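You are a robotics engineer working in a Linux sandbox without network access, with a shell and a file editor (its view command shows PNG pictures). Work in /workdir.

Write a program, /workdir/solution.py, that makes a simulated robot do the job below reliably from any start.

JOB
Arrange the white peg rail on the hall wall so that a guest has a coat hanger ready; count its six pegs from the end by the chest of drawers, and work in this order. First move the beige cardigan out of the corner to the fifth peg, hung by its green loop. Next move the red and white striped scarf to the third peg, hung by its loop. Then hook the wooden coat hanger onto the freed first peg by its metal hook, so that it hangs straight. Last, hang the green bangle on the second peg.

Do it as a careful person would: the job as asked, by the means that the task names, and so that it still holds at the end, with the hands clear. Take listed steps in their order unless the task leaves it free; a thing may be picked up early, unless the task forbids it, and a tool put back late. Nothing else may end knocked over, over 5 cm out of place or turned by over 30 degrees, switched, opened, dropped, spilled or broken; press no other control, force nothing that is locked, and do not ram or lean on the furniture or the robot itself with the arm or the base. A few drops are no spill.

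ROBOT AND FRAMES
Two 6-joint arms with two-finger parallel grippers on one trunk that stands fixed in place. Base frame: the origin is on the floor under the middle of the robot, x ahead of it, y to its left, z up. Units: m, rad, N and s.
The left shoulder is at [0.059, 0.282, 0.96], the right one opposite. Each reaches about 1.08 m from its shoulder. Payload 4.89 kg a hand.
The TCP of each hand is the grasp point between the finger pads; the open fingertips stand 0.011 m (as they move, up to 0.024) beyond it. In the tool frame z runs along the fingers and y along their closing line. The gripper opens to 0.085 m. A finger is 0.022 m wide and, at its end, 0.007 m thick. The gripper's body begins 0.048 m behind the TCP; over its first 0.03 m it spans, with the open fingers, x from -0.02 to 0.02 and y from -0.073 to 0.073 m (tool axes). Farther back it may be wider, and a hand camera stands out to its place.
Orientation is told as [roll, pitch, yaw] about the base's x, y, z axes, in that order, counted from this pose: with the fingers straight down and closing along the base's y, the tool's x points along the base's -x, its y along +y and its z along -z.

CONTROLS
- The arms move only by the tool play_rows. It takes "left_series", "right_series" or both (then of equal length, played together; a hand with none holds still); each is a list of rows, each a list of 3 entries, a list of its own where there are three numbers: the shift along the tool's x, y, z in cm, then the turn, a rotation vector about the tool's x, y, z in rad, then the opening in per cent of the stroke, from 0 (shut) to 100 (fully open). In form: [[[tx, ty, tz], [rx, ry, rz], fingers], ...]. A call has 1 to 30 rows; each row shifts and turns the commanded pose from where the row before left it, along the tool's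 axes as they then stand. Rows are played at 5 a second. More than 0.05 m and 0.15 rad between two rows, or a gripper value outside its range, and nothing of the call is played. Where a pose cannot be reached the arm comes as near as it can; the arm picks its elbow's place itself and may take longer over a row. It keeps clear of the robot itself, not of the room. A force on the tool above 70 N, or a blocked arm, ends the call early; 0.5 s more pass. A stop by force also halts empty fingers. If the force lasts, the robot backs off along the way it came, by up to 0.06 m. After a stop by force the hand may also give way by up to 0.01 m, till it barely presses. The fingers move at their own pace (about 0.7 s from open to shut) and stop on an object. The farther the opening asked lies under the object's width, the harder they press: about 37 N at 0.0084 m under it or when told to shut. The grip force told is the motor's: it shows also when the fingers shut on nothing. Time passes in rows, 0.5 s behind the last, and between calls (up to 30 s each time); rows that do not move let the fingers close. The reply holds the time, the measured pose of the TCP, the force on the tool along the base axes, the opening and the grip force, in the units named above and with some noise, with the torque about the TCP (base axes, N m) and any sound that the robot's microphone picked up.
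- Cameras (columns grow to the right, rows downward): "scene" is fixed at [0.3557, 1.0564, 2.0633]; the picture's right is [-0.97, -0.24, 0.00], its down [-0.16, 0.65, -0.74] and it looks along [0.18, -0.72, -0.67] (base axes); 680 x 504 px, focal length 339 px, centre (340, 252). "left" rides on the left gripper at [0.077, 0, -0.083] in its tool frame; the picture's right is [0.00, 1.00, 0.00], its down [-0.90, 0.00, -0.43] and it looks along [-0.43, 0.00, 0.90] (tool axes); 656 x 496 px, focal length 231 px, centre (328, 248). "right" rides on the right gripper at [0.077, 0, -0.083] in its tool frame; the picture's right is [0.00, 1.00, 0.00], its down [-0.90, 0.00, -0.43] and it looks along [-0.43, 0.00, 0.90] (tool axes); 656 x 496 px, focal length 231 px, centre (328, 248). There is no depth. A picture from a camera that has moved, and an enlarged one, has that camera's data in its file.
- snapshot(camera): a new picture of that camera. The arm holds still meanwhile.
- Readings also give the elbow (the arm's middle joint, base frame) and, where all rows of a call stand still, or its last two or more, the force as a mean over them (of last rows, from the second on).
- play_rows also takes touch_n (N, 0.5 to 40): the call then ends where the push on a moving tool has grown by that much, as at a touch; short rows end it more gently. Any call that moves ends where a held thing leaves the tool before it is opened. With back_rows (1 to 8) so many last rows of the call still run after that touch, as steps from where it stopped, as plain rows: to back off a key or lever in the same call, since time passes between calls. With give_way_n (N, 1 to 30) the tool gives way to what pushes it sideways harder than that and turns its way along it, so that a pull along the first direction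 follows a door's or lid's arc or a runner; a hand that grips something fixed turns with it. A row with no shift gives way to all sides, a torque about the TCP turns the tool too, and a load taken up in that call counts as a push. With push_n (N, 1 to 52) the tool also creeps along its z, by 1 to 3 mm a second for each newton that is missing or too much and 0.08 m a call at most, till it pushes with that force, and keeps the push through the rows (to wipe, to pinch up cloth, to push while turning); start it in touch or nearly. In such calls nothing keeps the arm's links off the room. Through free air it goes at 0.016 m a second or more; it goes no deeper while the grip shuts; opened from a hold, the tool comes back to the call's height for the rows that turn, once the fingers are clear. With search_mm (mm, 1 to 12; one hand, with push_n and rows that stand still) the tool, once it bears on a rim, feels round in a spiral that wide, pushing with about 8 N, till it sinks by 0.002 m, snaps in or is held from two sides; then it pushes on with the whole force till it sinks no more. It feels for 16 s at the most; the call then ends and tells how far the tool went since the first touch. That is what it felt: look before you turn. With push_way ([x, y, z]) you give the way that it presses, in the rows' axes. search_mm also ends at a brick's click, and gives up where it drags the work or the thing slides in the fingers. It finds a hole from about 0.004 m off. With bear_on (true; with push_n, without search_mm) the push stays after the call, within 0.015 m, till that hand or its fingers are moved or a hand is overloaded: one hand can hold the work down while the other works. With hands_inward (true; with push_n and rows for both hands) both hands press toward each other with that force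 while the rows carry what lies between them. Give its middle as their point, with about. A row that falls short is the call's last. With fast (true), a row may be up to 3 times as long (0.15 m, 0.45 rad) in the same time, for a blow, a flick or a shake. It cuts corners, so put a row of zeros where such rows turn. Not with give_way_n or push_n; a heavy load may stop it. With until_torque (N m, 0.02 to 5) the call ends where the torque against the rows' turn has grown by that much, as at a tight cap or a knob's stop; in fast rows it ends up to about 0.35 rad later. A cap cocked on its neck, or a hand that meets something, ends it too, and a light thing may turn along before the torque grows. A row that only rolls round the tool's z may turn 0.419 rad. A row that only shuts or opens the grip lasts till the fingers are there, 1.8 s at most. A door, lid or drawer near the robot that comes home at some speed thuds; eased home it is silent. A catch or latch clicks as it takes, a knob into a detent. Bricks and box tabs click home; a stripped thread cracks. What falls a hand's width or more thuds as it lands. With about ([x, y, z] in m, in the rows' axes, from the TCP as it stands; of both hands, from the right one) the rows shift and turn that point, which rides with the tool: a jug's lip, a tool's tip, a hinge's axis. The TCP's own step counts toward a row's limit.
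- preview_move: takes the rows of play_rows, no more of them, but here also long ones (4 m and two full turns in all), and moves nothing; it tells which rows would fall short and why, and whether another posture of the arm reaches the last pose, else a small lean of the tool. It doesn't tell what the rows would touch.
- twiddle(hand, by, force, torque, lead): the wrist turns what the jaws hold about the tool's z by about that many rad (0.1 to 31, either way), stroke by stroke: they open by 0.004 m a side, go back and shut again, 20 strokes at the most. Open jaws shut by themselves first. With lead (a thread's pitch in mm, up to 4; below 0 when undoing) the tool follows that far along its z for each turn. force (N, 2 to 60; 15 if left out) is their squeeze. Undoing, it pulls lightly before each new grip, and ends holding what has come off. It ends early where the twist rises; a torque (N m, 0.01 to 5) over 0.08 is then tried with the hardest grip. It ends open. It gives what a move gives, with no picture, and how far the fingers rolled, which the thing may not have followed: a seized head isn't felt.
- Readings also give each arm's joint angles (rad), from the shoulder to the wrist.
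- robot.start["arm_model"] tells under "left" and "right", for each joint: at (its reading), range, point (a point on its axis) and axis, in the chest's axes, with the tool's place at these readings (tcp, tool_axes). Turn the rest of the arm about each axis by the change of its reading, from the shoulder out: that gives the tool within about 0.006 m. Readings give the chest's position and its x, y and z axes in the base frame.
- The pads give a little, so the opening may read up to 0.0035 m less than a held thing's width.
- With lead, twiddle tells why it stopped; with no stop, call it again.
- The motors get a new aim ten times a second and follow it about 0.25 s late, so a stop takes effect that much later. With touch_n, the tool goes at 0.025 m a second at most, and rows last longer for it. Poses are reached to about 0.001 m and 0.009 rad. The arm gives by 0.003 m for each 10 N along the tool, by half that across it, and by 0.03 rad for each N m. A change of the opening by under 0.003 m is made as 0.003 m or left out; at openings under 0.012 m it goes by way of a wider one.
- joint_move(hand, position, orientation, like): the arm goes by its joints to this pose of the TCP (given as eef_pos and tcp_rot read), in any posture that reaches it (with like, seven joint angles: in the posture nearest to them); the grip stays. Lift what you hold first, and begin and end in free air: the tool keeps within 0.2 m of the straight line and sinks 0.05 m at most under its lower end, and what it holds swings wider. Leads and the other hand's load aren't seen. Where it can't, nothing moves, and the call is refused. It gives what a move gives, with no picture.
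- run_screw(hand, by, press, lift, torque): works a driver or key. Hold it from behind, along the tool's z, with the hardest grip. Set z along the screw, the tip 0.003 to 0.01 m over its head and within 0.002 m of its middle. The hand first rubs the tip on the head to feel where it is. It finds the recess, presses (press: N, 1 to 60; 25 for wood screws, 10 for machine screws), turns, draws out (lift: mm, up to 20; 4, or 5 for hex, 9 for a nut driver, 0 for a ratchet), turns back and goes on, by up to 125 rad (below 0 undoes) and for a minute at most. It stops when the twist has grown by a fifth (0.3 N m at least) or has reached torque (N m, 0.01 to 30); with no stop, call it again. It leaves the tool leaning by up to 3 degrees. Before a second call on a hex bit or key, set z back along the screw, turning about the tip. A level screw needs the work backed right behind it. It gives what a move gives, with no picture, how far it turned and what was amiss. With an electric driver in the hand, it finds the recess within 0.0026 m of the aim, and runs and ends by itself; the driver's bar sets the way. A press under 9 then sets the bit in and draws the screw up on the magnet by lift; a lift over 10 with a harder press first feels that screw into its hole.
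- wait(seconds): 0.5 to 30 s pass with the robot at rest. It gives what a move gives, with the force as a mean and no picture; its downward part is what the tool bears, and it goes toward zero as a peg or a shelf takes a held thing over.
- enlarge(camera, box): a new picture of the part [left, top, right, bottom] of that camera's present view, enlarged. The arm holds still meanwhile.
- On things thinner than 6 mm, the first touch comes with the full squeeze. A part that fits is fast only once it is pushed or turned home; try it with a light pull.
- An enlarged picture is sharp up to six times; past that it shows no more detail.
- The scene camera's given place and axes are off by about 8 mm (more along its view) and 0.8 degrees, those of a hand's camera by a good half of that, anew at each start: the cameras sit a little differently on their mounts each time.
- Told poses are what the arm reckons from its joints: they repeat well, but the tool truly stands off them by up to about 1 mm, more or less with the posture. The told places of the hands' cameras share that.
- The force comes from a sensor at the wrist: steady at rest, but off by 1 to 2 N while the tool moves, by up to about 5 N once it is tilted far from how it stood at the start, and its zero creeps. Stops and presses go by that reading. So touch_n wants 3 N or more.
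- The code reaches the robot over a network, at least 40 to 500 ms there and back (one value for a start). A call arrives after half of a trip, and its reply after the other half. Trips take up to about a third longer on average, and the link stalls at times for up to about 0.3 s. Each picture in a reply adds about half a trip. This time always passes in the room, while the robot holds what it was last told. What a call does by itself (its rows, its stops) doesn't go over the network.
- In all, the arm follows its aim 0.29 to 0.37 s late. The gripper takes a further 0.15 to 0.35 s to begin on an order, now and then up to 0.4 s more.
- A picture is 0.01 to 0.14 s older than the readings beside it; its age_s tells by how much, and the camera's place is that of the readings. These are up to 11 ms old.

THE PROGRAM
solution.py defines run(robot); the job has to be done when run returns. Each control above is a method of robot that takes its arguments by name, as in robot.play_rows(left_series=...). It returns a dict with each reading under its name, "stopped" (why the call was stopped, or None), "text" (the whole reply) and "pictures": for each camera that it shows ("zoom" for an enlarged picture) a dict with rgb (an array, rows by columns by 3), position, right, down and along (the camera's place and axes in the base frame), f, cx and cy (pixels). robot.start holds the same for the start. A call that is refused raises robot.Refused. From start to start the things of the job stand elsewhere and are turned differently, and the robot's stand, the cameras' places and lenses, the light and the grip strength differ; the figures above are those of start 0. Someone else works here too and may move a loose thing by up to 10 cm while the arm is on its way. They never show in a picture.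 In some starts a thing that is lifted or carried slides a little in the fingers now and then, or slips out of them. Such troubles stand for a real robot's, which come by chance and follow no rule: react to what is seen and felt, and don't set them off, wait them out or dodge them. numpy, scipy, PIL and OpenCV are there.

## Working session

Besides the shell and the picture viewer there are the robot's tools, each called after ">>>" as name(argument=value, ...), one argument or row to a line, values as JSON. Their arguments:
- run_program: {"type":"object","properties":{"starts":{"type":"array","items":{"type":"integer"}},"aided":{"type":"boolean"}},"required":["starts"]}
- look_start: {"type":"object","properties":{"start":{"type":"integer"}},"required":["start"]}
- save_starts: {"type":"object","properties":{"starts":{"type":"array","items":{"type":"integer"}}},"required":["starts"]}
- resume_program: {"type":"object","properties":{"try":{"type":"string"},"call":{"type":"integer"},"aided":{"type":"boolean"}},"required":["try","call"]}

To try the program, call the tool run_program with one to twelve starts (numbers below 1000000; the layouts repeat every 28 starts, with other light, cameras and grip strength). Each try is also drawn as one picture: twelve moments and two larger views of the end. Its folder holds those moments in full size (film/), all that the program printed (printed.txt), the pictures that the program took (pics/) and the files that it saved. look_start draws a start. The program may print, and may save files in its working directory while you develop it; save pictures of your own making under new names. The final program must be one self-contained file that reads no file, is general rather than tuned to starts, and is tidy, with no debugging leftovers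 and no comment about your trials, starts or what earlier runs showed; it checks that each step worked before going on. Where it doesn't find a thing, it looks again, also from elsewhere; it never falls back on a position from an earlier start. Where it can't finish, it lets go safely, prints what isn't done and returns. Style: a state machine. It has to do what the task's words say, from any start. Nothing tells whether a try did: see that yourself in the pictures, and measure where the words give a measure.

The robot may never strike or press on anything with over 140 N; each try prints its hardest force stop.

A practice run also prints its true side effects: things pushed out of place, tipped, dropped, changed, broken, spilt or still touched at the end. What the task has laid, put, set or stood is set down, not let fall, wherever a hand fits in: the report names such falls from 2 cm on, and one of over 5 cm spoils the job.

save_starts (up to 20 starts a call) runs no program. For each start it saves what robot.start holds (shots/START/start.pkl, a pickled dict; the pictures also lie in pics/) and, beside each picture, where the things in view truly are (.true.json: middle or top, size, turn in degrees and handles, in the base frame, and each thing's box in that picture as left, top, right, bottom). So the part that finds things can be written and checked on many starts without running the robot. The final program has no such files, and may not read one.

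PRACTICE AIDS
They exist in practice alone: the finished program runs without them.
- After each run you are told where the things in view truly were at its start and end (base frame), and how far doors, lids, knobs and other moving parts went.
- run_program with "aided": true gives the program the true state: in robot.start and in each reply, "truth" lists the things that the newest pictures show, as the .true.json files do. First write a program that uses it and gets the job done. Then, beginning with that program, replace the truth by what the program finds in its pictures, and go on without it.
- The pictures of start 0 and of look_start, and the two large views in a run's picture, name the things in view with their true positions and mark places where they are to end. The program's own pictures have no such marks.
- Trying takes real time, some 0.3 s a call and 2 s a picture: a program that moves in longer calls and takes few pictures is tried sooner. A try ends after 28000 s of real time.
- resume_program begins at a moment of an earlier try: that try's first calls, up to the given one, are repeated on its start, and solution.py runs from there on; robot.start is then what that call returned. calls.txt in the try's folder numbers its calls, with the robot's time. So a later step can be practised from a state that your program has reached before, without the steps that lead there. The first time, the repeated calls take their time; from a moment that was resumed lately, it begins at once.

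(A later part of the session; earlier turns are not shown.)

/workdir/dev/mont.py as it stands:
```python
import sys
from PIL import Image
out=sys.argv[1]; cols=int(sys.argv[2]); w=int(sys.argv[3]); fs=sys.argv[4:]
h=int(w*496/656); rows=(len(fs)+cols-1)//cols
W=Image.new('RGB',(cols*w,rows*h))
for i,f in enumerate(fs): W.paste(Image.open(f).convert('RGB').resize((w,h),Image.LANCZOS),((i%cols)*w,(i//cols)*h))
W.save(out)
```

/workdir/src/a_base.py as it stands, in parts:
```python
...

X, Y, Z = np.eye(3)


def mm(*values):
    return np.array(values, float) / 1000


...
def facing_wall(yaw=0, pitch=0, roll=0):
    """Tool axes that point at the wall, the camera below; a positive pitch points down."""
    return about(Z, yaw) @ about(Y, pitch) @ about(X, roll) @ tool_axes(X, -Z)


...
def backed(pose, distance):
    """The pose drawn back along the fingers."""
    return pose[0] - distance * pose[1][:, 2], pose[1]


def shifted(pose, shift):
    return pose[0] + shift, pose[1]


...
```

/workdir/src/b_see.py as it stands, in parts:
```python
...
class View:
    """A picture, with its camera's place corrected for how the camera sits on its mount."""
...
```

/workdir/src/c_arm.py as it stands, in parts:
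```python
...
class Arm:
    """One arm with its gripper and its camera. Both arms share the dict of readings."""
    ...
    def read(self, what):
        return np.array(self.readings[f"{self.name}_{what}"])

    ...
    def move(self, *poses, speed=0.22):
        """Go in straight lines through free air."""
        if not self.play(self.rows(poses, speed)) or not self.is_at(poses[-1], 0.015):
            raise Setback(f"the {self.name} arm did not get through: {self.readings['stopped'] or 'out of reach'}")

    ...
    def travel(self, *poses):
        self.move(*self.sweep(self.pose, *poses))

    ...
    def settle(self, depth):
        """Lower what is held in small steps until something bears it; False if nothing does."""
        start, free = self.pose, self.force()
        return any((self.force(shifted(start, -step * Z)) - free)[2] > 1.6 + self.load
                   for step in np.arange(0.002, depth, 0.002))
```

```bash
cd /workdir; cat src/b_see.py
```

```text
# -------------------------------------------------------------------------------------- seeing

class View:
    """A picture, with its camera's place corrected for how the camera sits on its mount."""

    def __init__(self, picture, mount):
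        told = Rotation.from_matrix(np.column_stack([picture[k] for k in ("right", "down", "along")])).as_matrix()
        self.position, self.axes = compose((np.array(picture["position"]), told), mount)
        self.f, self.centre = picture["f"], np.array([picture["cx"], picture["cy"]]) - 0.5
        self.rgb = cv2.GaussianBlur(np.asarray(picture["rgb"], np.float32), (0, 0), 0.8)

    def project(self, points):
        local = (points - self.position) @ self.axes
        return self.f * local[..., :2] / np.maximum(local[..., 2:], 1e-3) + self.centre


def sample(image, pixels, outside=np.nan):
    return ndimage.map_coordinates(image, [pixels[..., 1], pixels[..., 0]], order=1, cval=outside)


def ratio(rgb, a, b):
    return np.log((rgb[..., a] + 12) / (rgb[..., b] + 12))


def darkness(rgb):
    return -rgb[..., 1] / 255


def paleness(rgb):
    return rgb[..., 1] / 255 + ratio(rgb, 1, 0)


def whiteness(rgb):
    return rgb[..., 2] / 255


def redness(rgb):
    return ratio(rgb, 0, 1)


def greenness(rgb):
    return ratio(rgb, 1, 0)


def edge(corners, radius=0, spacing=12):
    """Rows of (point, direction, radius) along an edge that is rounded by that radius, all in mm.

    Seen from the camera, the thing lies to the right of the way from corner to corner."""
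    corners, rows = np.array(corners, float), []
    for a, b in zip(corners, corners[1:]):
        count = max(1, round(np.linalg.norm(b - a) / spacing))
        rows += [[*(a + (b - a) * (i + 0.5) / count), *(b - a), radius] for i in range(count)]
    return np.array(rows) / 1000


def rod(corners, radius, spacing=12):
    return np.vstack([edge(corners, radius, spacing), edge(corners[::-1], radius, spacing)])


def circle(radius, count):
    angles = np.linspace(0, 2 * np.pi, count + 1)
    return radius * np.column_stack([np.sin(angles), np.cos(angles), 0 * angles])


def gripper_outline():
    """The open gripper, in the axes of its camera."""
    half = np.array([
        [12.2, -71.5, -58.2, 12.2, -73.6, -42.1], [12.2, -72.8, -37.0, 12.1, -71.1, -35.2],
        [7.1, -67.3, -33.3, 6.9, -61.8, -31.1], [12.2, -56.3, -33.7, 12.0, -54.5, -29.7],
        [7.2, -55.9, -20.7, 6.8, -56.0, -10.0], [10.9, -49.2, -2.1, 10.95, -49.1, 5.7],
        [10.0, -48.5, 9.0, 9.8, -43.3, 9.2], [8.6, -42.6, 10.5, -8.3, -42.6, 10.9],
        [-10.9, -42.7, 6.4, -10.9, -42.7, -22.7], [16.9, -31.55, -46.5, 17.1, -24.2, -55.1],
        [7.9, -20.3, -51.5, 7.5, -16.65, -49.5], [10.2, -15.4, -50.1, 10.3, -15.4, -48.55],
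        [10.2, -14.5, -48.27, 10.2, -8.35, -48.26], [10.2, -6.8, -48.56, 10.3, -0.84, -50.2]]).reshape(-1, 2, 3)
    pieces = (np.vstack([half, half[:, ::-1] * [1, -1, 1]]) - 1000 * CAMERA[0]) @ CAMERA[1]
    return np.vstack([edge(piece, spacing=np.linalg.norm(piece[1] - piece[0]) / 4) for piece in pieces])


def board_outline():
    """The rail's board, measured from the middle of the top of peg 1."""
    corners = [(39.5, 62.3, 27), (39.5, -687.3, 27), (39.5, -687.3, -61.5), (39.5, 62.3, -61.5), (39.5, 62.3, 27)]
    return np.vstack([edge(corners[i:i + 2], spacing=7 if i % 2 else 30) for i in range(4)])


def peg_outline():
    """The knobs and shafts of the free pegs 2 to 5, measured like the board."""
    parts = []
    for y in -125 * np.arange(1, 5):
        parts += [edge(circle(0.01, 14) @ [-Y, Z, -X] + (-36.5, y, -4), 12), rod([(-20, y, -5.3), (30, y, -12.3)], 7.5)]
    return np.vstack(parts)


def hanger_outline():
    """The hanger's wood about the hanger's middle: x along its bar, y toward its hook."""
    top = [(-211, -75.5), (-158, -47.5), (-78, -4.5), (-43, 14.5), (-28, 21.5), (-14, 26), (0, 27)]
    under = [(188, -86), (122, -55.5), (82, -34.5), (62, -24), (41, -17), (20, -15), (0, -14.5)]
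    top, under = ([(x, y, 0) for x, y in half] + [(-x, y, 0) for x, y in half[-2::-1]] for half in (top, under))
    return np.vstack([edge(top, 5), edge(under, 5), rod([(-195, -110.3, 0), (195, -110.3, 0)], 5.7, 24)])


CAMERA = mm(76.5, 0, -83), about(Y, -25.48) @ about(Z, 90)
GRIPPER, BOARD, PEGS, HANGER = gripper_outline(), board_outline(), peg_outline(), hanger_outline()
BANGLE = rod(circle(32.5, 20), 5)


def silhouette(view, outline, pose):
    """The outline's points as the camera sees them, and their outward normals in the picture."""
    centres = pose[0] + outline[:, :3] @ pose[1].T
    outward = unit(np.cross(outline[:, 3:6] @ pose[1].T, centres - view.position))
    return centres + outline[:, 6:] * outward, unit(outward @ view.axes[:, :2])


def grid(half_size, step):
    """Shifts that fill a box, given in mm."""
    ticks = [np.arange(-(h // step), h // step + 1) * step for h in half_size]
    return np.stack(np.meshgrid(*ticks), -1).reshape(-1, 3) / 1000


def search(views, shade, outline, poses, shifts, blur):
    """Of the poses, each under all the shifts, the one where the shade falls off across the outline best."""
    slopes = []
    for view in views:
        slope = np.dstack(np.gradient(cv2.GaussianBlur(-shade(view.rgb), (0, 0), blur))[::-1])
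        size = np.linalg.norm(slope, axis=2, keepdims=True)
        slopes.append(slope / np.hypot(size, 3 * np.median(size) + 1e-4))
    found = []
    for pose in poses:
        score = 0
        for view, slope in zip(views, slopes):
            points, normals = silhouette(view, outline, pose)
            pixels = view.project(points + shifts[:, None]).astype(np.float32)
            score += np.einsum("spk,pk->s", cv2.remap(slope, pixels, None, cv2.INTER_LINEAR), normals)
        found.append((shifted(pose, shifts[score.argmax()]), score.max() / len(outline) / len(views)))
    return max(found, key=lambda candidate: candidate[1])


def find_edges(image, pixels, normals, reach, either_way):
    """The steepest fall of the image along each normal: its pixel, and whether it is distinct."""
    steps = np.arange(-reach - 0.5, reach + 0.6, 0.25)
    profile = sample(image, pixels[:, None] + normals[:, None] * steps[:, None])
    fall, steps = np.nan_to_num(profile[:, :-4] - profile[:, 4:]), steps[2:-2]
    fall = abs(fall) if either_way else fall
    peak, peak_at = fall.max(1, keepdims=True), steps[fall.argmax(1)][:, None]
    weight = np.maximum(fall - 0.6 * peak, 1e-9) * (abs(steps - peak_at) < 2)
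    offset = (weight @ steps / weight.sum(1))[:, None]
    return pixels + normals * offset, (peak[:, 0] > 0.012) & (abs(peak_at[:, 0]) < reach)


def fit(views, shade, outline, pose, play, reaches, either_way=False):
    """Lay the outline on the edges near it; play is the likely shift (mm) and turn (mrad) on its axes.

    Gives the pose and the share of the outline that then lies on an edge."""
    images, play = [shade(view.rgb) for view in views], mm(*play)

    def moved(x):
        return compose(pose, (x[:3] * play[:3], turn(x[3:6] * play[3:])))

    def misses(x):
        gaps = [np.sum((view.project(silhouette(view, outline, moved(x))[0]) - pixels) * normals, 1)[distinct]
                for view, (pixels, distinct, normals) in zip(views, edges)]
        return np.concatenate(gaps) + 0.5 * x[6]

    def cost(x):
        gaps = misses(x) / (0.12 * reach)
        return np.concatenate([np.sign(gaps) * np.sqrt(2 * np.log1p(gaps ** 2 / 2)), x])

    best = np.zeros(7)
    for reach in reaches:
        edges = []
        for view, image in zip(views, images):
            points, normals = silhouette(view, outline, moved(best))
            edges.append((*find_edges(image, view.project(points), normals, reach, either_way), normals))
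        best = least_squares(cost, best, max_nfev=30).x
    return moved(best), np.sum(abs(misses(best)) < 0.4 * reach) / len(outline) / len(views)


def mount_of(view):
    """How the camera sits on its mount, from the open gripper's outline before the wall; and how sure."""
    told = view.position, view.axes
    poses = [shifted(told, shift) for shift in grid((0, 0, 21), 1.5) @ view.axes.T]
    pose, _ = search([view], darkness, GRIPPER, poses, grid((11, 11, 0), 0.7) @ view.axes.T, 2.5)
    pose, share = fit([view], darkness, GRIPPER, pose, (3, 3, 5, 5, 5, 5), (7, 4, 3, 2))
    return compose(inverse(pose), told), share


def rail_in(views):
    """The top of peg 1, from views of the wall; and how sure."""
    poses = [(np.array([x, 0.15, 1.56]), np.eye(3)) for x in np.arange(0.62, 1.05, 0.008)]
    pose, score = search(views, whiteness, BOARD, poses, grid((0, 280, 90), 4), 1.5)
    pose, _ = fit(views, whiteness, BOARD, pose, (20, 20, 20, 0, 0, 0), (5, 3))
    return pose[0], score
```

```bash
cd /workdir; cat src/c_arm.py
```

```text
# ---------------------------------------------------------------------------------------- arms

Posture = namedtuple("Posture", "stretch roll zero_roll wrist forearm_end")


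class Arm:
    """One arm with its gripper and its camera. Both arms share the dict of readings."""

    STROKE = 0.085
    MAX_STRETCH = 0.8155
    MAX_ROLL = np.radians(166)

    def __init__(self, robot, name, readings):
        self.robot, self.name, self.readings = robot, name, readings
        self.side = 1 if name == "left" else -1
        self.base = np.array([0.06, 0.42 * self.side, 0.96])
        self.asked = self.STROKE
        self.mount_error = np.zeros(6)

    def read(self, what):
        return np.array(self.readings[f"{self.name}_{what}"])

    @property
    def pose(self):
        return self.read("eef_pos"), Rotation.from_euler("xyz", self.read("tcp_rot")).as_matrix() @ DOWN

    @property
    def opening(self):
        return float(self.read("opening"))

    def posture(self, pose):
        """How the arm stands for this pose of the tool."""
        position, axes = pose
        wrist = position - 0.242 * axes[:, 2]
        x, y, _ = wrist - self.base
        azimuth = np.arctan2(y, x) + self.side * np.arcsin(min(1, 0.134 / np.hypot(x, y)))
        across = np.array([-np.sin(azimuth), np.cos(azimuth), 0])
        zero_roll = unit(np.cross(across, axes[:, 2]))
        forearm_end = wrist + 0.1 * zero_roll + self.side * 0.134 * across
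        roll = np.arctan2(-zero_roll @ axes[:, 1], zero_roll @ axes[:, 0])
        return Posture(np.linalg.norm(forearm_end - self.base), roll, zero_roll, wrist, forearm_end)

    def reaches(self, *poses):
        return all(0.2 < p.stretch < self.MAX_STRETCH and abs(p.roll) < self.MAX_ROLL
                   for p in map(self.posture, poses))

    def play(self, rows, **options):
        """Play rows; False if they were stopped."""
        for first in range(0, len(rows), 30):
            series = {f"{self.name}_series": rows[first:first + 30]}
            self.readings.update(self.robot.play_rows(**series, **options))
            if self.readings["stopped"]:
                return False
        return True

    def row(self, shift=(0, 0, 0), rotation=(0, 0, 0)):
        return [[100 * float(s) for s in shift], [float(r) for r in rotation], 100 * self.asked / self.STROKE]

    def rows(self, poses, speed):
        position, axes = self.pose
        rows = []
        for target, target_axes in poses:
            shift, rotation = target - position, turn_between(axes, target_axes)
            count = int(max(np.linalg.norm(shift), 0.32 * np.linalg.norm(rotation)) / (0.2 * speed)) + 1
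            for _ in range(count):
                rows.append(self.row(axes.T @ shift / count, rotation / count))
                axes = axes @ turn(rotation / count)
            position = target
        return rows

    def is_at(self, pose, within=0.004):
        position, axes = self.pose
        return np.linalg.norm(pose[0] - position) < within and np.linalg.norm(turn_between(axes, pose[1])) < 0.05

    def move(self, *poses, speed=0.22):
        """Go in straight lines through free air."""
        if not self.play(self.rows(poses, speed)) or not self.is_at(poses[-1], 0.015):
            raise Setback(f"the {self.name} arm did not get through: {self.readings['stopped'] or 'out of reach'}")

    def feel(self, *poses, touch=5, speed=0.025):
        """Go slowly and stop at a touch; True if the last pose was reached."""
        self.play(self.rows(poses, speed), touch_n=touch)
        return self.is_at(poses[-1])

    def sweep(self, start, *poses):
        """Close-set poses along a long way, with the wrist rolling within its range."""
        way = []
        for end in poses:
            first, last = self.posture(start).roll, self.posture(end).roll
            tip = np.arccos(np.clip(start[1][:, 2] @ end[1][:, 2], -1, 1))
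            count = int(max(np.linalg.norm(end[0] - start[0]) / 0.04, np.hypot(last - first, tip) / 0.11)) + 1
            for t in np.arange(1, count + 1) / count:
                position = (1 - t) * start[0] + t * end[0]
                z = unit((1 - t) * start[1][:, 2] + t * end[1][:, 2])
                zero_roll = self.posture((position, tool_axes(z, z))).zero_roll
                way.append((position, tool_axes(z, turn(z * ((1 - t) * first + t * last)) @ zero_roll)))
            start = end
        return way

    def travel(self, *poses):
        self.move(*self.sweep(self.pose, *poses))

    def grip(self, opening):
        self.asked = opening
        self.play([self.row()])

    def force(self, pose=None):
        """The force on the tool at rest, after a small step to the pose if one is given."""
        self.play((self.rows([pose], 0.02) if pose else []) + [self.row()] * 3)
        return self.read("force")

    def settle(self, depth):
        """Lower what is held in small steps until something bears it; False if nothing does."""
        start, free = self.pose, self.force()
        return any((self.force(shifted(start, -step * Z)) - free)[2] > 1.6 + self.load
                   for step in np.arange(0.002, depth, 0.002))
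```

```bash
cd /workdir; cat dev/m1.py; echo -------; cat dev/m2.py; echo ------; cat dev/tv.py; echo -----; cat dev/t1.py
```

```text
import pickle
from PIL import Image
def truth(r): return {t['name']:t for t in r['truth']}
def run(robot):
    rd=dict(robot.start); L,R=Arm(robot,'left',rd),Arm(robot,'right',rd); T=truth(rd)
    P1=np.array(T['left peg rail hook']['top']); P1[1]=round((P1[1]-.0425)/.05)*.05+.0425
    peg=lambda k,*d: P1-(k-1)*.125*Y+mm(*d)
    def st(a,n,tag):
        t=truth(rd).get(n); p,A=a.pose; c=np.array(t.get('handles',[t['centre']])[0])
        if n in('wooden hanger','bangle') or tag in('on','away','scarf'): print(tag,'p',np.round((p-P1)*1000).astype(int),'F',a.read('force'),'op',round(a.opening*1000,1),'| c',np.round((c-P1)*1000).astype(int),'inhand',np.round((c-p)@A*1000).astype(int),t['yaw'],t['tilt'],(rd['stopped'] or '')[20:60])
    def snap(a,name): 
        P=robot.snapshot(camera=a.name)['pictures'][a.name]; Image.fromarray(P['rgb']).save(name+'.png'); pickle.dump({'pic':P,'last':{k:v for k,v in rd.items() if k!='pictures'}},open(name+'.pkl','wb'))
    L.travel((np.array([.52,.08,1.6]),facing_wall())); R.travel((np.array([.42,-.36,1.3]),facing_wall(0,60)),(np.array([.52,-.25,1.6]),facing_wall())); snap(L,'l'); snap(R,'r')
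    # cardigan
    a=R; n='cardigan'; g=(peg(6,-8,-4,-78),facing_wall(-13,-4)); A=facing_wall(-13,14)
    a.travel(backed(g,.14)); a.move(backed(g,.07)); a.feel(g,touch=8); a.grip(0); st(a,n,'grip')
    a.feel((peg(6,-6,-8,-69),A),(peg(6,-80,-9,-67),A),touch=10); st(a,n,'out')
    if rd['stopped']: return
    a.move((peg(5,-80,-9,-67),A),speed=.07); st(a,n,'over'); snap(a,'c_held'); snap(L,'c_obs')
    a.feel((peg(5,2,-9,-68),A)); st(a,n,'on'); a.feel((peg(5,0,-5,-71),A)); a.load=3; ok=a.settle(.024); st(a,n,f'down {ok}')
    if not ok: return
    a.grip(.085); a.feel(backed(a.pose,.05)); a.move(backed(g,.13)[:1]+(facing_wall(-13),) if 0 else (peg(5,-170,10,-10),facing_wall(-5))); st(a,n,'away'); snap(a,'c_done')
    # scarf
    n='scarf'
    def spose(a,k,x,y,z): return peg(k,-34+x,13*a.side+y,-28+z),facing_wall(-22*a.side,-6)
    a=min((L,R),key=lambda a:max(a.posture(spose(a,k,0,0,0)).stretch for k in(1,3)))
    R.travel((np.array([.45,-.33,1.5]),facing_wall()))
    if a is R: L.travel((np.array([.45,.4,1.5]),facing_wall()))
    g=spose(a,1,0,0,0); a.travel(backed(g,.14)); a.move(backed(g,.07)); a.feel(g); a.grip(0); st(a,n,a.name+' grip')
    ok=a.feel(spose(a,1,-10,1,14),spose(a,1,-70,3,18),touch=7); st(a,n,'out')
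    if not ok: return
    a.move(spose(a,3,-70,3,18),speed=.07); st(a,n,'over'); snap(a,'s_held')
    a.feel(spose(a,3,-18,3,17),spose(a,3,-6,0,8)); st(a,n,'on'); a.load=1; ok=a.settle(.024); st(a,n,f'down {ok}')
    if not ok: return
    a.grip(.085); a.feel(backed(a.pose,.06)); a.move(backed(a.pose,.08)); st(a,n,'away'); snap(a,'s_done')
    R.travel((np.array([.45,-.33,1.5]),facing_wall(25)))
    # hanger
    a=L; n='wooden hanger'; over=(np.array([.5,.5,1.2]),DOWN)
    a.travel((np.array([.48,.3,1.45]),facing_wall()),(peg(1,-230,420,-360),facing_wall(0,105))); snap(a,'table')
    def pick(point,axes,opening,width,name):
        a.asked=opening; a.travel((point+.12*Z,axes)); snap(a,name+'_hover'); a.move((point+(fingertip(opening)+.02)*Z,axes),speed=.1)
        a.feel((point+(fingertip(opening)-.008)*Z,axes),touch=4,speed=.008); st(a,n,f'touch {(a.pose[0][2]-fingertip(opening))*1000:.1f}')
        a.move((point+(fingertip(width)+.0015)*Z,axes)); a.grip(0); st(a,n,'grip'); a.move(shifted(a.pose,.04*Z),speed=.06); st(a,n,'lift'); snap(a,name+'_lift'); a.move(shifted(a.pose,.14*Z),speed=.12)
    for attempt in range(3):
        t=truth(rd)[n]; H=about(Z,t['yaw']); gh=mm(-72,-15.2,0); point=np.array(t['centre'])+H@gh; point[2]=.8
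        for s in (1,-1):
            G=tool_axes(-Z,s*about(Z,28)@X)
            if a.reaches((point,H@G)): break
        try: pick(point,H@G,.06,.035,'h'); break
        except Setback as e: st(a,n,'LOST'); a.force()
    def hpose(x,y,z,tilt):
        H=about(X,tilt)@np.column_stack([-Y,Z,-X]); return peg(1,x,y,z)+H@(gh+mm(0,0,17.5)-mm(.5,86.5,0)),H@G
    pre=hpose(-110,0,-4,26); mid=np.array([.47,.42,1.02]); zr=a.posture((mid,DOWN)).zero_roll
    a.travel((mid,a.pose[1]) if a.reaches((mid,a.pose[1])) else (mid,tool_axes(-Z,turn(-Z*a.posture(a.pose).roll)@zr)),(mid+.1*Z,tool_axes(-Z,turn(-Z*a.posture(pre).roll)@zr)),backed(pre,.1),pre); st(a,n,'pre'); snap(a,'h_held'); snap(R,'h_obs')
    ok=a.feel(hpose(-12,0,-6,26),hpose(31,0,-22,26)); st(a,n,'on')
    if not ok: return
    a.feel(*[hpose(31,0,-22,t) for t in (20,13,6,0)]); st(a,n,'level'); a.load=.5; ok=a.settle(.024); st(a,n,f'down {ok}'); snap(R,'h_obs2')
    if not ok: return
    a.grip(.055); a.feel(backed(a.pose,.04)); a.move(backed(a.pose,.12),speed=.1); a.travel((peg(1,-230,0,30),facing_wall(0,15))); st(a,n,'away'); st(a,'scarf','scarf'); snap(a,'h_done')
    # bangle
    n='bangle'; a.travel((np.array([.48,.3,1.45]),facing_wall()),(peg(1,-230,420,-360),facing_wall(0,105))); snap(a,'table2')
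    for attempt in range(3):
        c=np.array(truth(rd)[n]['centre']); A=tool_axes(-Z,Y); point=c-.034*A[:,1]; point[2]=.8
        try: pick(point,A,.03,.005,'b'); break
        except Setback as e: st(a,n,'LOST'); a.force()
    def bpose(x,y,z,yaw):
        A=facing_wall(yaw,yaw/6,120); return peg(2,x,y,z)-A@mm(0,34,19.8),A
    yaw=next((y for y in range(0,-32,-4) if a.reaches(bpose(-14,0,-22,y),bpose(-28,0,-10,y))),-28)
    a.travel(backed(bpose(-100,0,-6,yaw),.1),bpose(-100,0,-6,yaw)); st(a,n,f'pre {yaw}'); snap(a,'b_held'); snap(R,'b_obs')
    ok=a.feel(bpose(-28,0,-10,yaw),bpose(-14,0,-22,yaw)); st(a,n,'on')
    if not ok: return
    a.load=0; ok=a.settle(.024); st(a,n,f'down {ok}')
    if not ok: return
    a.grip(.02); a.feel(backed(a.pose,.05)); a.move(backed(a.pose,.1)); st(a,n,'away'); snap(a,'b_done'); snap(R,'end')
-------
def truth(r): return {t['name']:t for t in r['truth']}
def run(robot):
    rd=dict(robot.start); L,R=Arm(robot,'left',rd),Arm(robot,'right',rd); T=truth(rd)
    P1=np.array(T['left peg rail hook']['top']); P1[1]=round((P1[1]-.0425)/.05)*.05+.0425
    v=int(abs(T['bangle']['centre'][0]-.667)>.005)+int(abs(T['bangle']['centre'][0]-.773)<.005)
    peg=lambda k,*d: P1-(k-1)*.125*Y+mm(*d)
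    def st(tag):
        t=truth(rd).get(n); p,A=a.pose; c=np.array(t.get('handles',[t['centre']])[0])
        print(tag,'p',np.round((p-peg(5,0,0,0))*1000).astype(int),'F',a.read('force'),'op',round(a.opening*1000,1),'| c',np.round((c-peg(5,0,0,0))*1000).astype(int),t['yaw'],t['tilt'],round(t['foot_top_z'][1]*1000-1563),(rd['stopped'] or '')[30:50])
    a=R; n='cardigan'; a.load=3
    if v<2:
        A=facing_wall(-10); G=lambda k,x,y,z:(peg(k,[-36,-31][v]+x,4+y,-29+z),A); g=G(6,0,0,0)
        a.travel((np.array([.42,-.36,1.3]),facing_wall(0,60)),backed(g,.14)); a.move(backed(g,.06)); a.feel(g,touch=8); st('in'); a.grip(0); st('grip')
        a.feel(G(6,0,-7,10),touch=10); st('up'); ok=a.feel(G(6,-50,-7,11)); st('out')
        if not ok: return
        a.move(G(5,-50,-7,11),speed=.07); st('over'); a.feel(G(5,0,-7,11)); st('on'); a.feel(G(5,14,-3,5)); st('deep'); ok=a.settle(.024); st('down')
    else:
        g=(peg(6,-6,-4,-78),facing_wall(-12,-4)); A=facing_wall(-12,14)
        a.travel((np.array([.42,-.36,1.3]),facing_wall(0,60)),backed(g,.14)); a.move(backed(g,.07)); a.feel(g,touch=8); a.grip(0); st('grip')
        if not a.feel((peg(6,-4,-8,-69),A),(peg(6,-80,-9,-67),A),touch=10): return
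        a.move((peg(5,-80,-9,-67),A),speed=.07); a.feel((peg(5,-2,-9,-68),A)); st('on')
        for z in (-68,-72,-75):
            a.feel((peg(5,0,-7,z),A))
            for x in (4,8,12,16):
                f=a.force((peg(5,x,-7,z),A)); st('x')
                if x==4: f0=f
                if abs(f-f0).max()>4: break
        ok=a.settle(.024); st('down')
    if not ok: return
    a.grip(.085); a.feel(backed(a.pose,.07)); rd.update(robot.wait(seconds=5)); st('away')
------
import sys,glob,pickle,time,json,os
exec(open('/workdir/src/a_base.py').read()+open('/workdir/src/b_see.py').read())
from PIL import Image
np.set_printoptions(precision=1,suppress=True,linewidth=200)
I0=(np.zeros(3),np.eye(3))
def things(s): return {t['name']:t for c in('scene','left','right') for t in json.load(open(f'/workdir/shots/{s%28}/pics/000_{c}.true.json'))['things']}
def P1of(s):
    p=np.array(things(s)['left peg rail hook']['top']); p[1]=round((p[1]-.0425)/.05)*.05+.0425; return p
def ld(f): return pickle.load(open(f,'rb'))['pic']
def draw(view,items,scale=1):
    im=cv2.resize(np.clip(view.rgb,0,255).astype(np.uint8),None,fx=scale,fy=scale,interpolation=cv2.INTER_CUBIC)
    for o,pose in items:
        for q in view.project(silhouette(view,o,pose)[0]):
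            if abs(q).max()<3000: cv2.circle(im,(int((q[0]+.5)*scale),int((q[1]+.5)*scale)),1,(0,0,255),-1)
    return im
def sheet(ims,cols,w=400,out='/workdir/pics/a.png'):
    ims=[cv2.resize(i,(w,int(w*i.shape[0]/i.shape[1])),interpolation=cv2.INTER_AREA) for i in ims]
    while len(ims)%cols: ims.append(ims[0]*0)
    Image.fromarray(np.vstack([np.hstack(ims[i:i+cols]) for i in range(0,len(ims),cols)])).save(out)
-----
exec(open('/workdir/dev/tv.py').read())
_,CAL=pickle.load(open('dev/gm2.pkl','rb'))
for d in sorted(glob.glob('runs/006_*')):
    s=int(d.split('start')[1]); V=[]; t=time.time(); o=''
    for h in 'lr':
        P=ld(f'{d}/{h}.pkl'); m,sh=mount_of(View(P,I0)); V.append(View(P,m))
        o+=f' {(np.r_[m[0],Rotation.from_matrix(m[1]).as_rotvec()]-CAL[f"{d}/{h}.pkl"][:6])*1000} {sh:.2f}'
    p,sc=rail_in(V); q,sh=fit(V,whiteness,np.vstack([BOARD,PEGS]),(p,np.eye(3)),(20,20,20,0,0,0),(3,2),True)
    print(s,o,(p-P1of(s))*1000,round(sc,2),(q[0]-P1of(s))*1000,round(sh,2),round(time.time()-t,1))
```

```bash
cd /workdir; ls runs/024_start9 runs/024_start14; python dev/mont.py pics/a.png 3 560 start0/pics/000_scene.png runs/024_start9/l.png runs/024_start9/r.png runs/024_start9/table.png runs/024_start9/h_hover.png runs/024_start9/h_lift.png runs/024_start9/h_held.png runs/024_start9/h_obs.png runs/024_start9/h_done.png
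```

```text
runs/024_start14:
b_hover.pkl
b_hover.png
b_lift.pkl
b_lift.png
c_done.pkl
c_done.png
c_held.pkl
c_held.png
c_obs.pkl
c_obs.png
calls.txt
film
film.png
h_done.pkl
h_done.png
h_held.pkl
h_held.png
h_hover.pkl
h_hover.png
h_lift.pkl
h_lift.png
h_obs.pkl
h_obs.png
h_obs2.pkl
h_obs2.png
l.pkl
l.png
pics
printed.txt
r.pkl
r.png
s_done.pkl
s_done.png
s_held.pkl
s_held.png
solution.py
table.pkl
table.png
table2.pkl
table2.png

runs/024_start9:
b_done.pkl
b_done.png
b_held.pkl
b_held.png
b_hover.pkl
b_hover.png
b_lift.pkl
b_lift.png
b_obs.pkl
b_obs.png
c_done.pkl
c_done.png
c_held.pkl
c_held.png
c_obs.pkl
c_obs.png
calls.txt
end.pkl
end.png
film
film.png
h_done.pkl
h_done.png
h_held.pkl
h_held.png
h_hover.pkl
h_hover.png
h_lift.pkl
h_lift.png
h_obs.pkl
h_obs.png
h_obs2.pkl
h_obs2.png
l.pkl
l.png
pics
printed.txt
r.pkl
r.png
s_done.pkl
s_done.png
s_held.pkl
s_held.png
solution.py
table.pkl
table.png
table2.pkl
table2.png
```

View /workdir/pics/a.png

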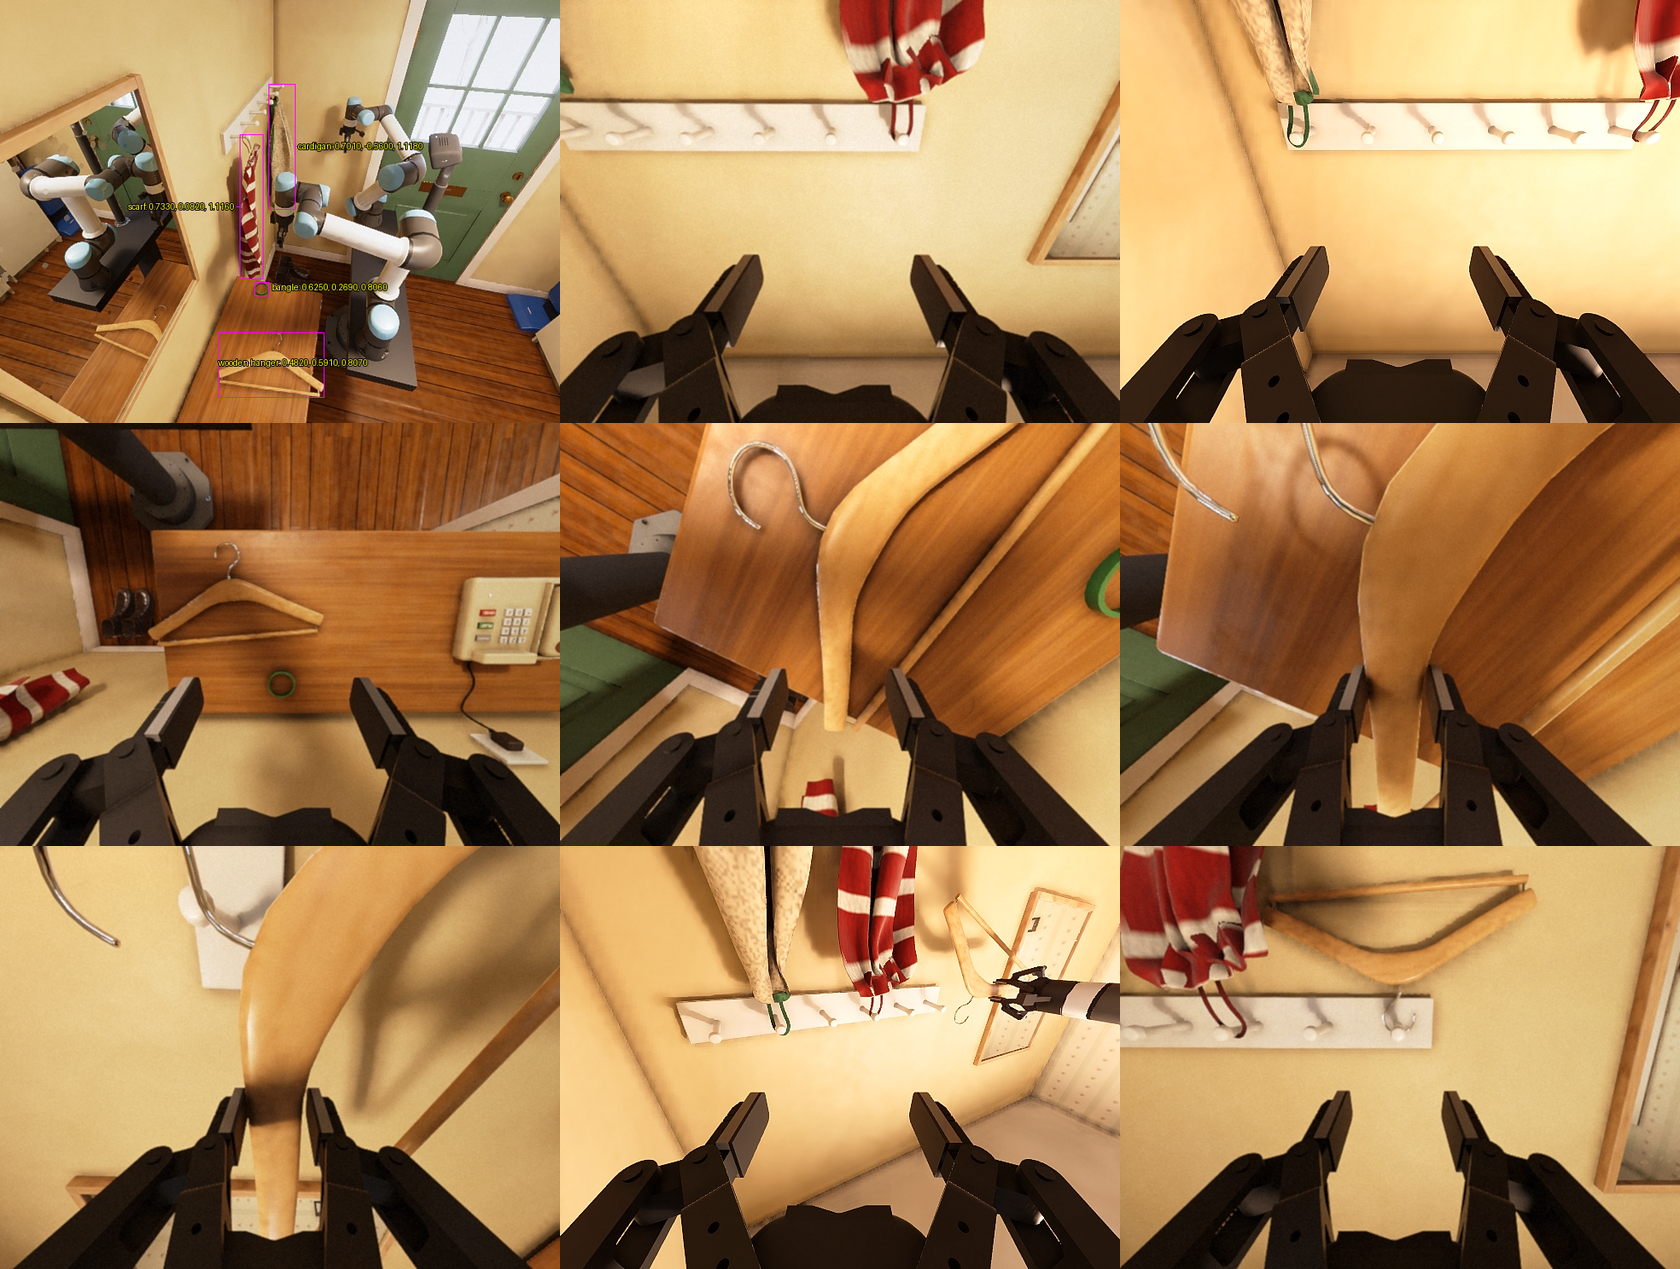

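```bash
cd /workdir; python - <<'E'
s=open('src/c_arm.py').read()
s=s.replace("""        self.mount_error = np.zeros(6)
""","""        self.mount = UNMOVED
""")
s=s.replace('''    def posture(self, pose):''','''    def picture(self):
        return self.robot.snapshot(camera=self.name)["pictures"][self.name]

    def look(self):
        return View(self.picture(), self.mount)

    def posture(self, pose):''')
s=s.replace("def settle(self, depth):","def settle(self, depth, load):").replace("> 1.6 + self.load","> load")
open('src/c_arm.py','w').write(s)
s=open('src/a_base.py').read()
s=s.replace("X, Y, Z = np.eye(3)\n","X, Y, Z = np.eye(3)\nUNMOVED = np.zeros(3), np.eye(3)\n")
open('src/a_base.py','w').write(s)
E
cat > dev/m3.py <<'E'
import pickle
def truth(r): return {t['name']:t for t in r['truth']}
def run(robot):
    rd=dict(robot.start); L,R=Arm(robot,'left',rd),Arm(robot,'right',rd); T=truth(rd)
    P1=np.array(T['left peg rail hook']['top']); P1[1]=round((P1[1]-.0425)/.05)*.05+.0425
    peg=lambda k,*d: P1-(k-1)*.125*Y+mm(*d)
    def snap(a,name): pickle.dump({'pic':a.picture(),'last':{k:v for k,v in rd.items() if k!='pictures'}},open(name+'.pkl','wb'))
    L.travel((np.array([.5,.12,1.68]),facing_wall(0,8))); R.travel((np.array([.42,-.36,1.3]),facing_wall(0,60)),(np.array([.5,-.25,1.46]),facing_wall(0,-5))); snap(L,'l'); snap(R,'r')
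    g=backed((peg(6,-32,0,-29),facing_wall(-10)),.14)
    R.travel(shifted(g,.16*Y)); snap(R,'c1'); R.move(g); snap(R,'c2'); R.travel((peg(5,-240,0,-60),facing_wall()))
    g=backed((peg(1,-34,13,-28),facing_wall(-22,-6)),.14)
    L.travel(shifted(g,.16*Y)); snap(L,'s1'); L.move(g); snap(L,'s2'); L.travel((peg(1,-240,250,-60),facing_wall()),(peg(1,-230,420,-360),facing_wall(0,105))); snap(L,'table')
E
cat src/a_base.py src/c_arm.py dev/m3.py > solution.py
```

```text
(no output)
```

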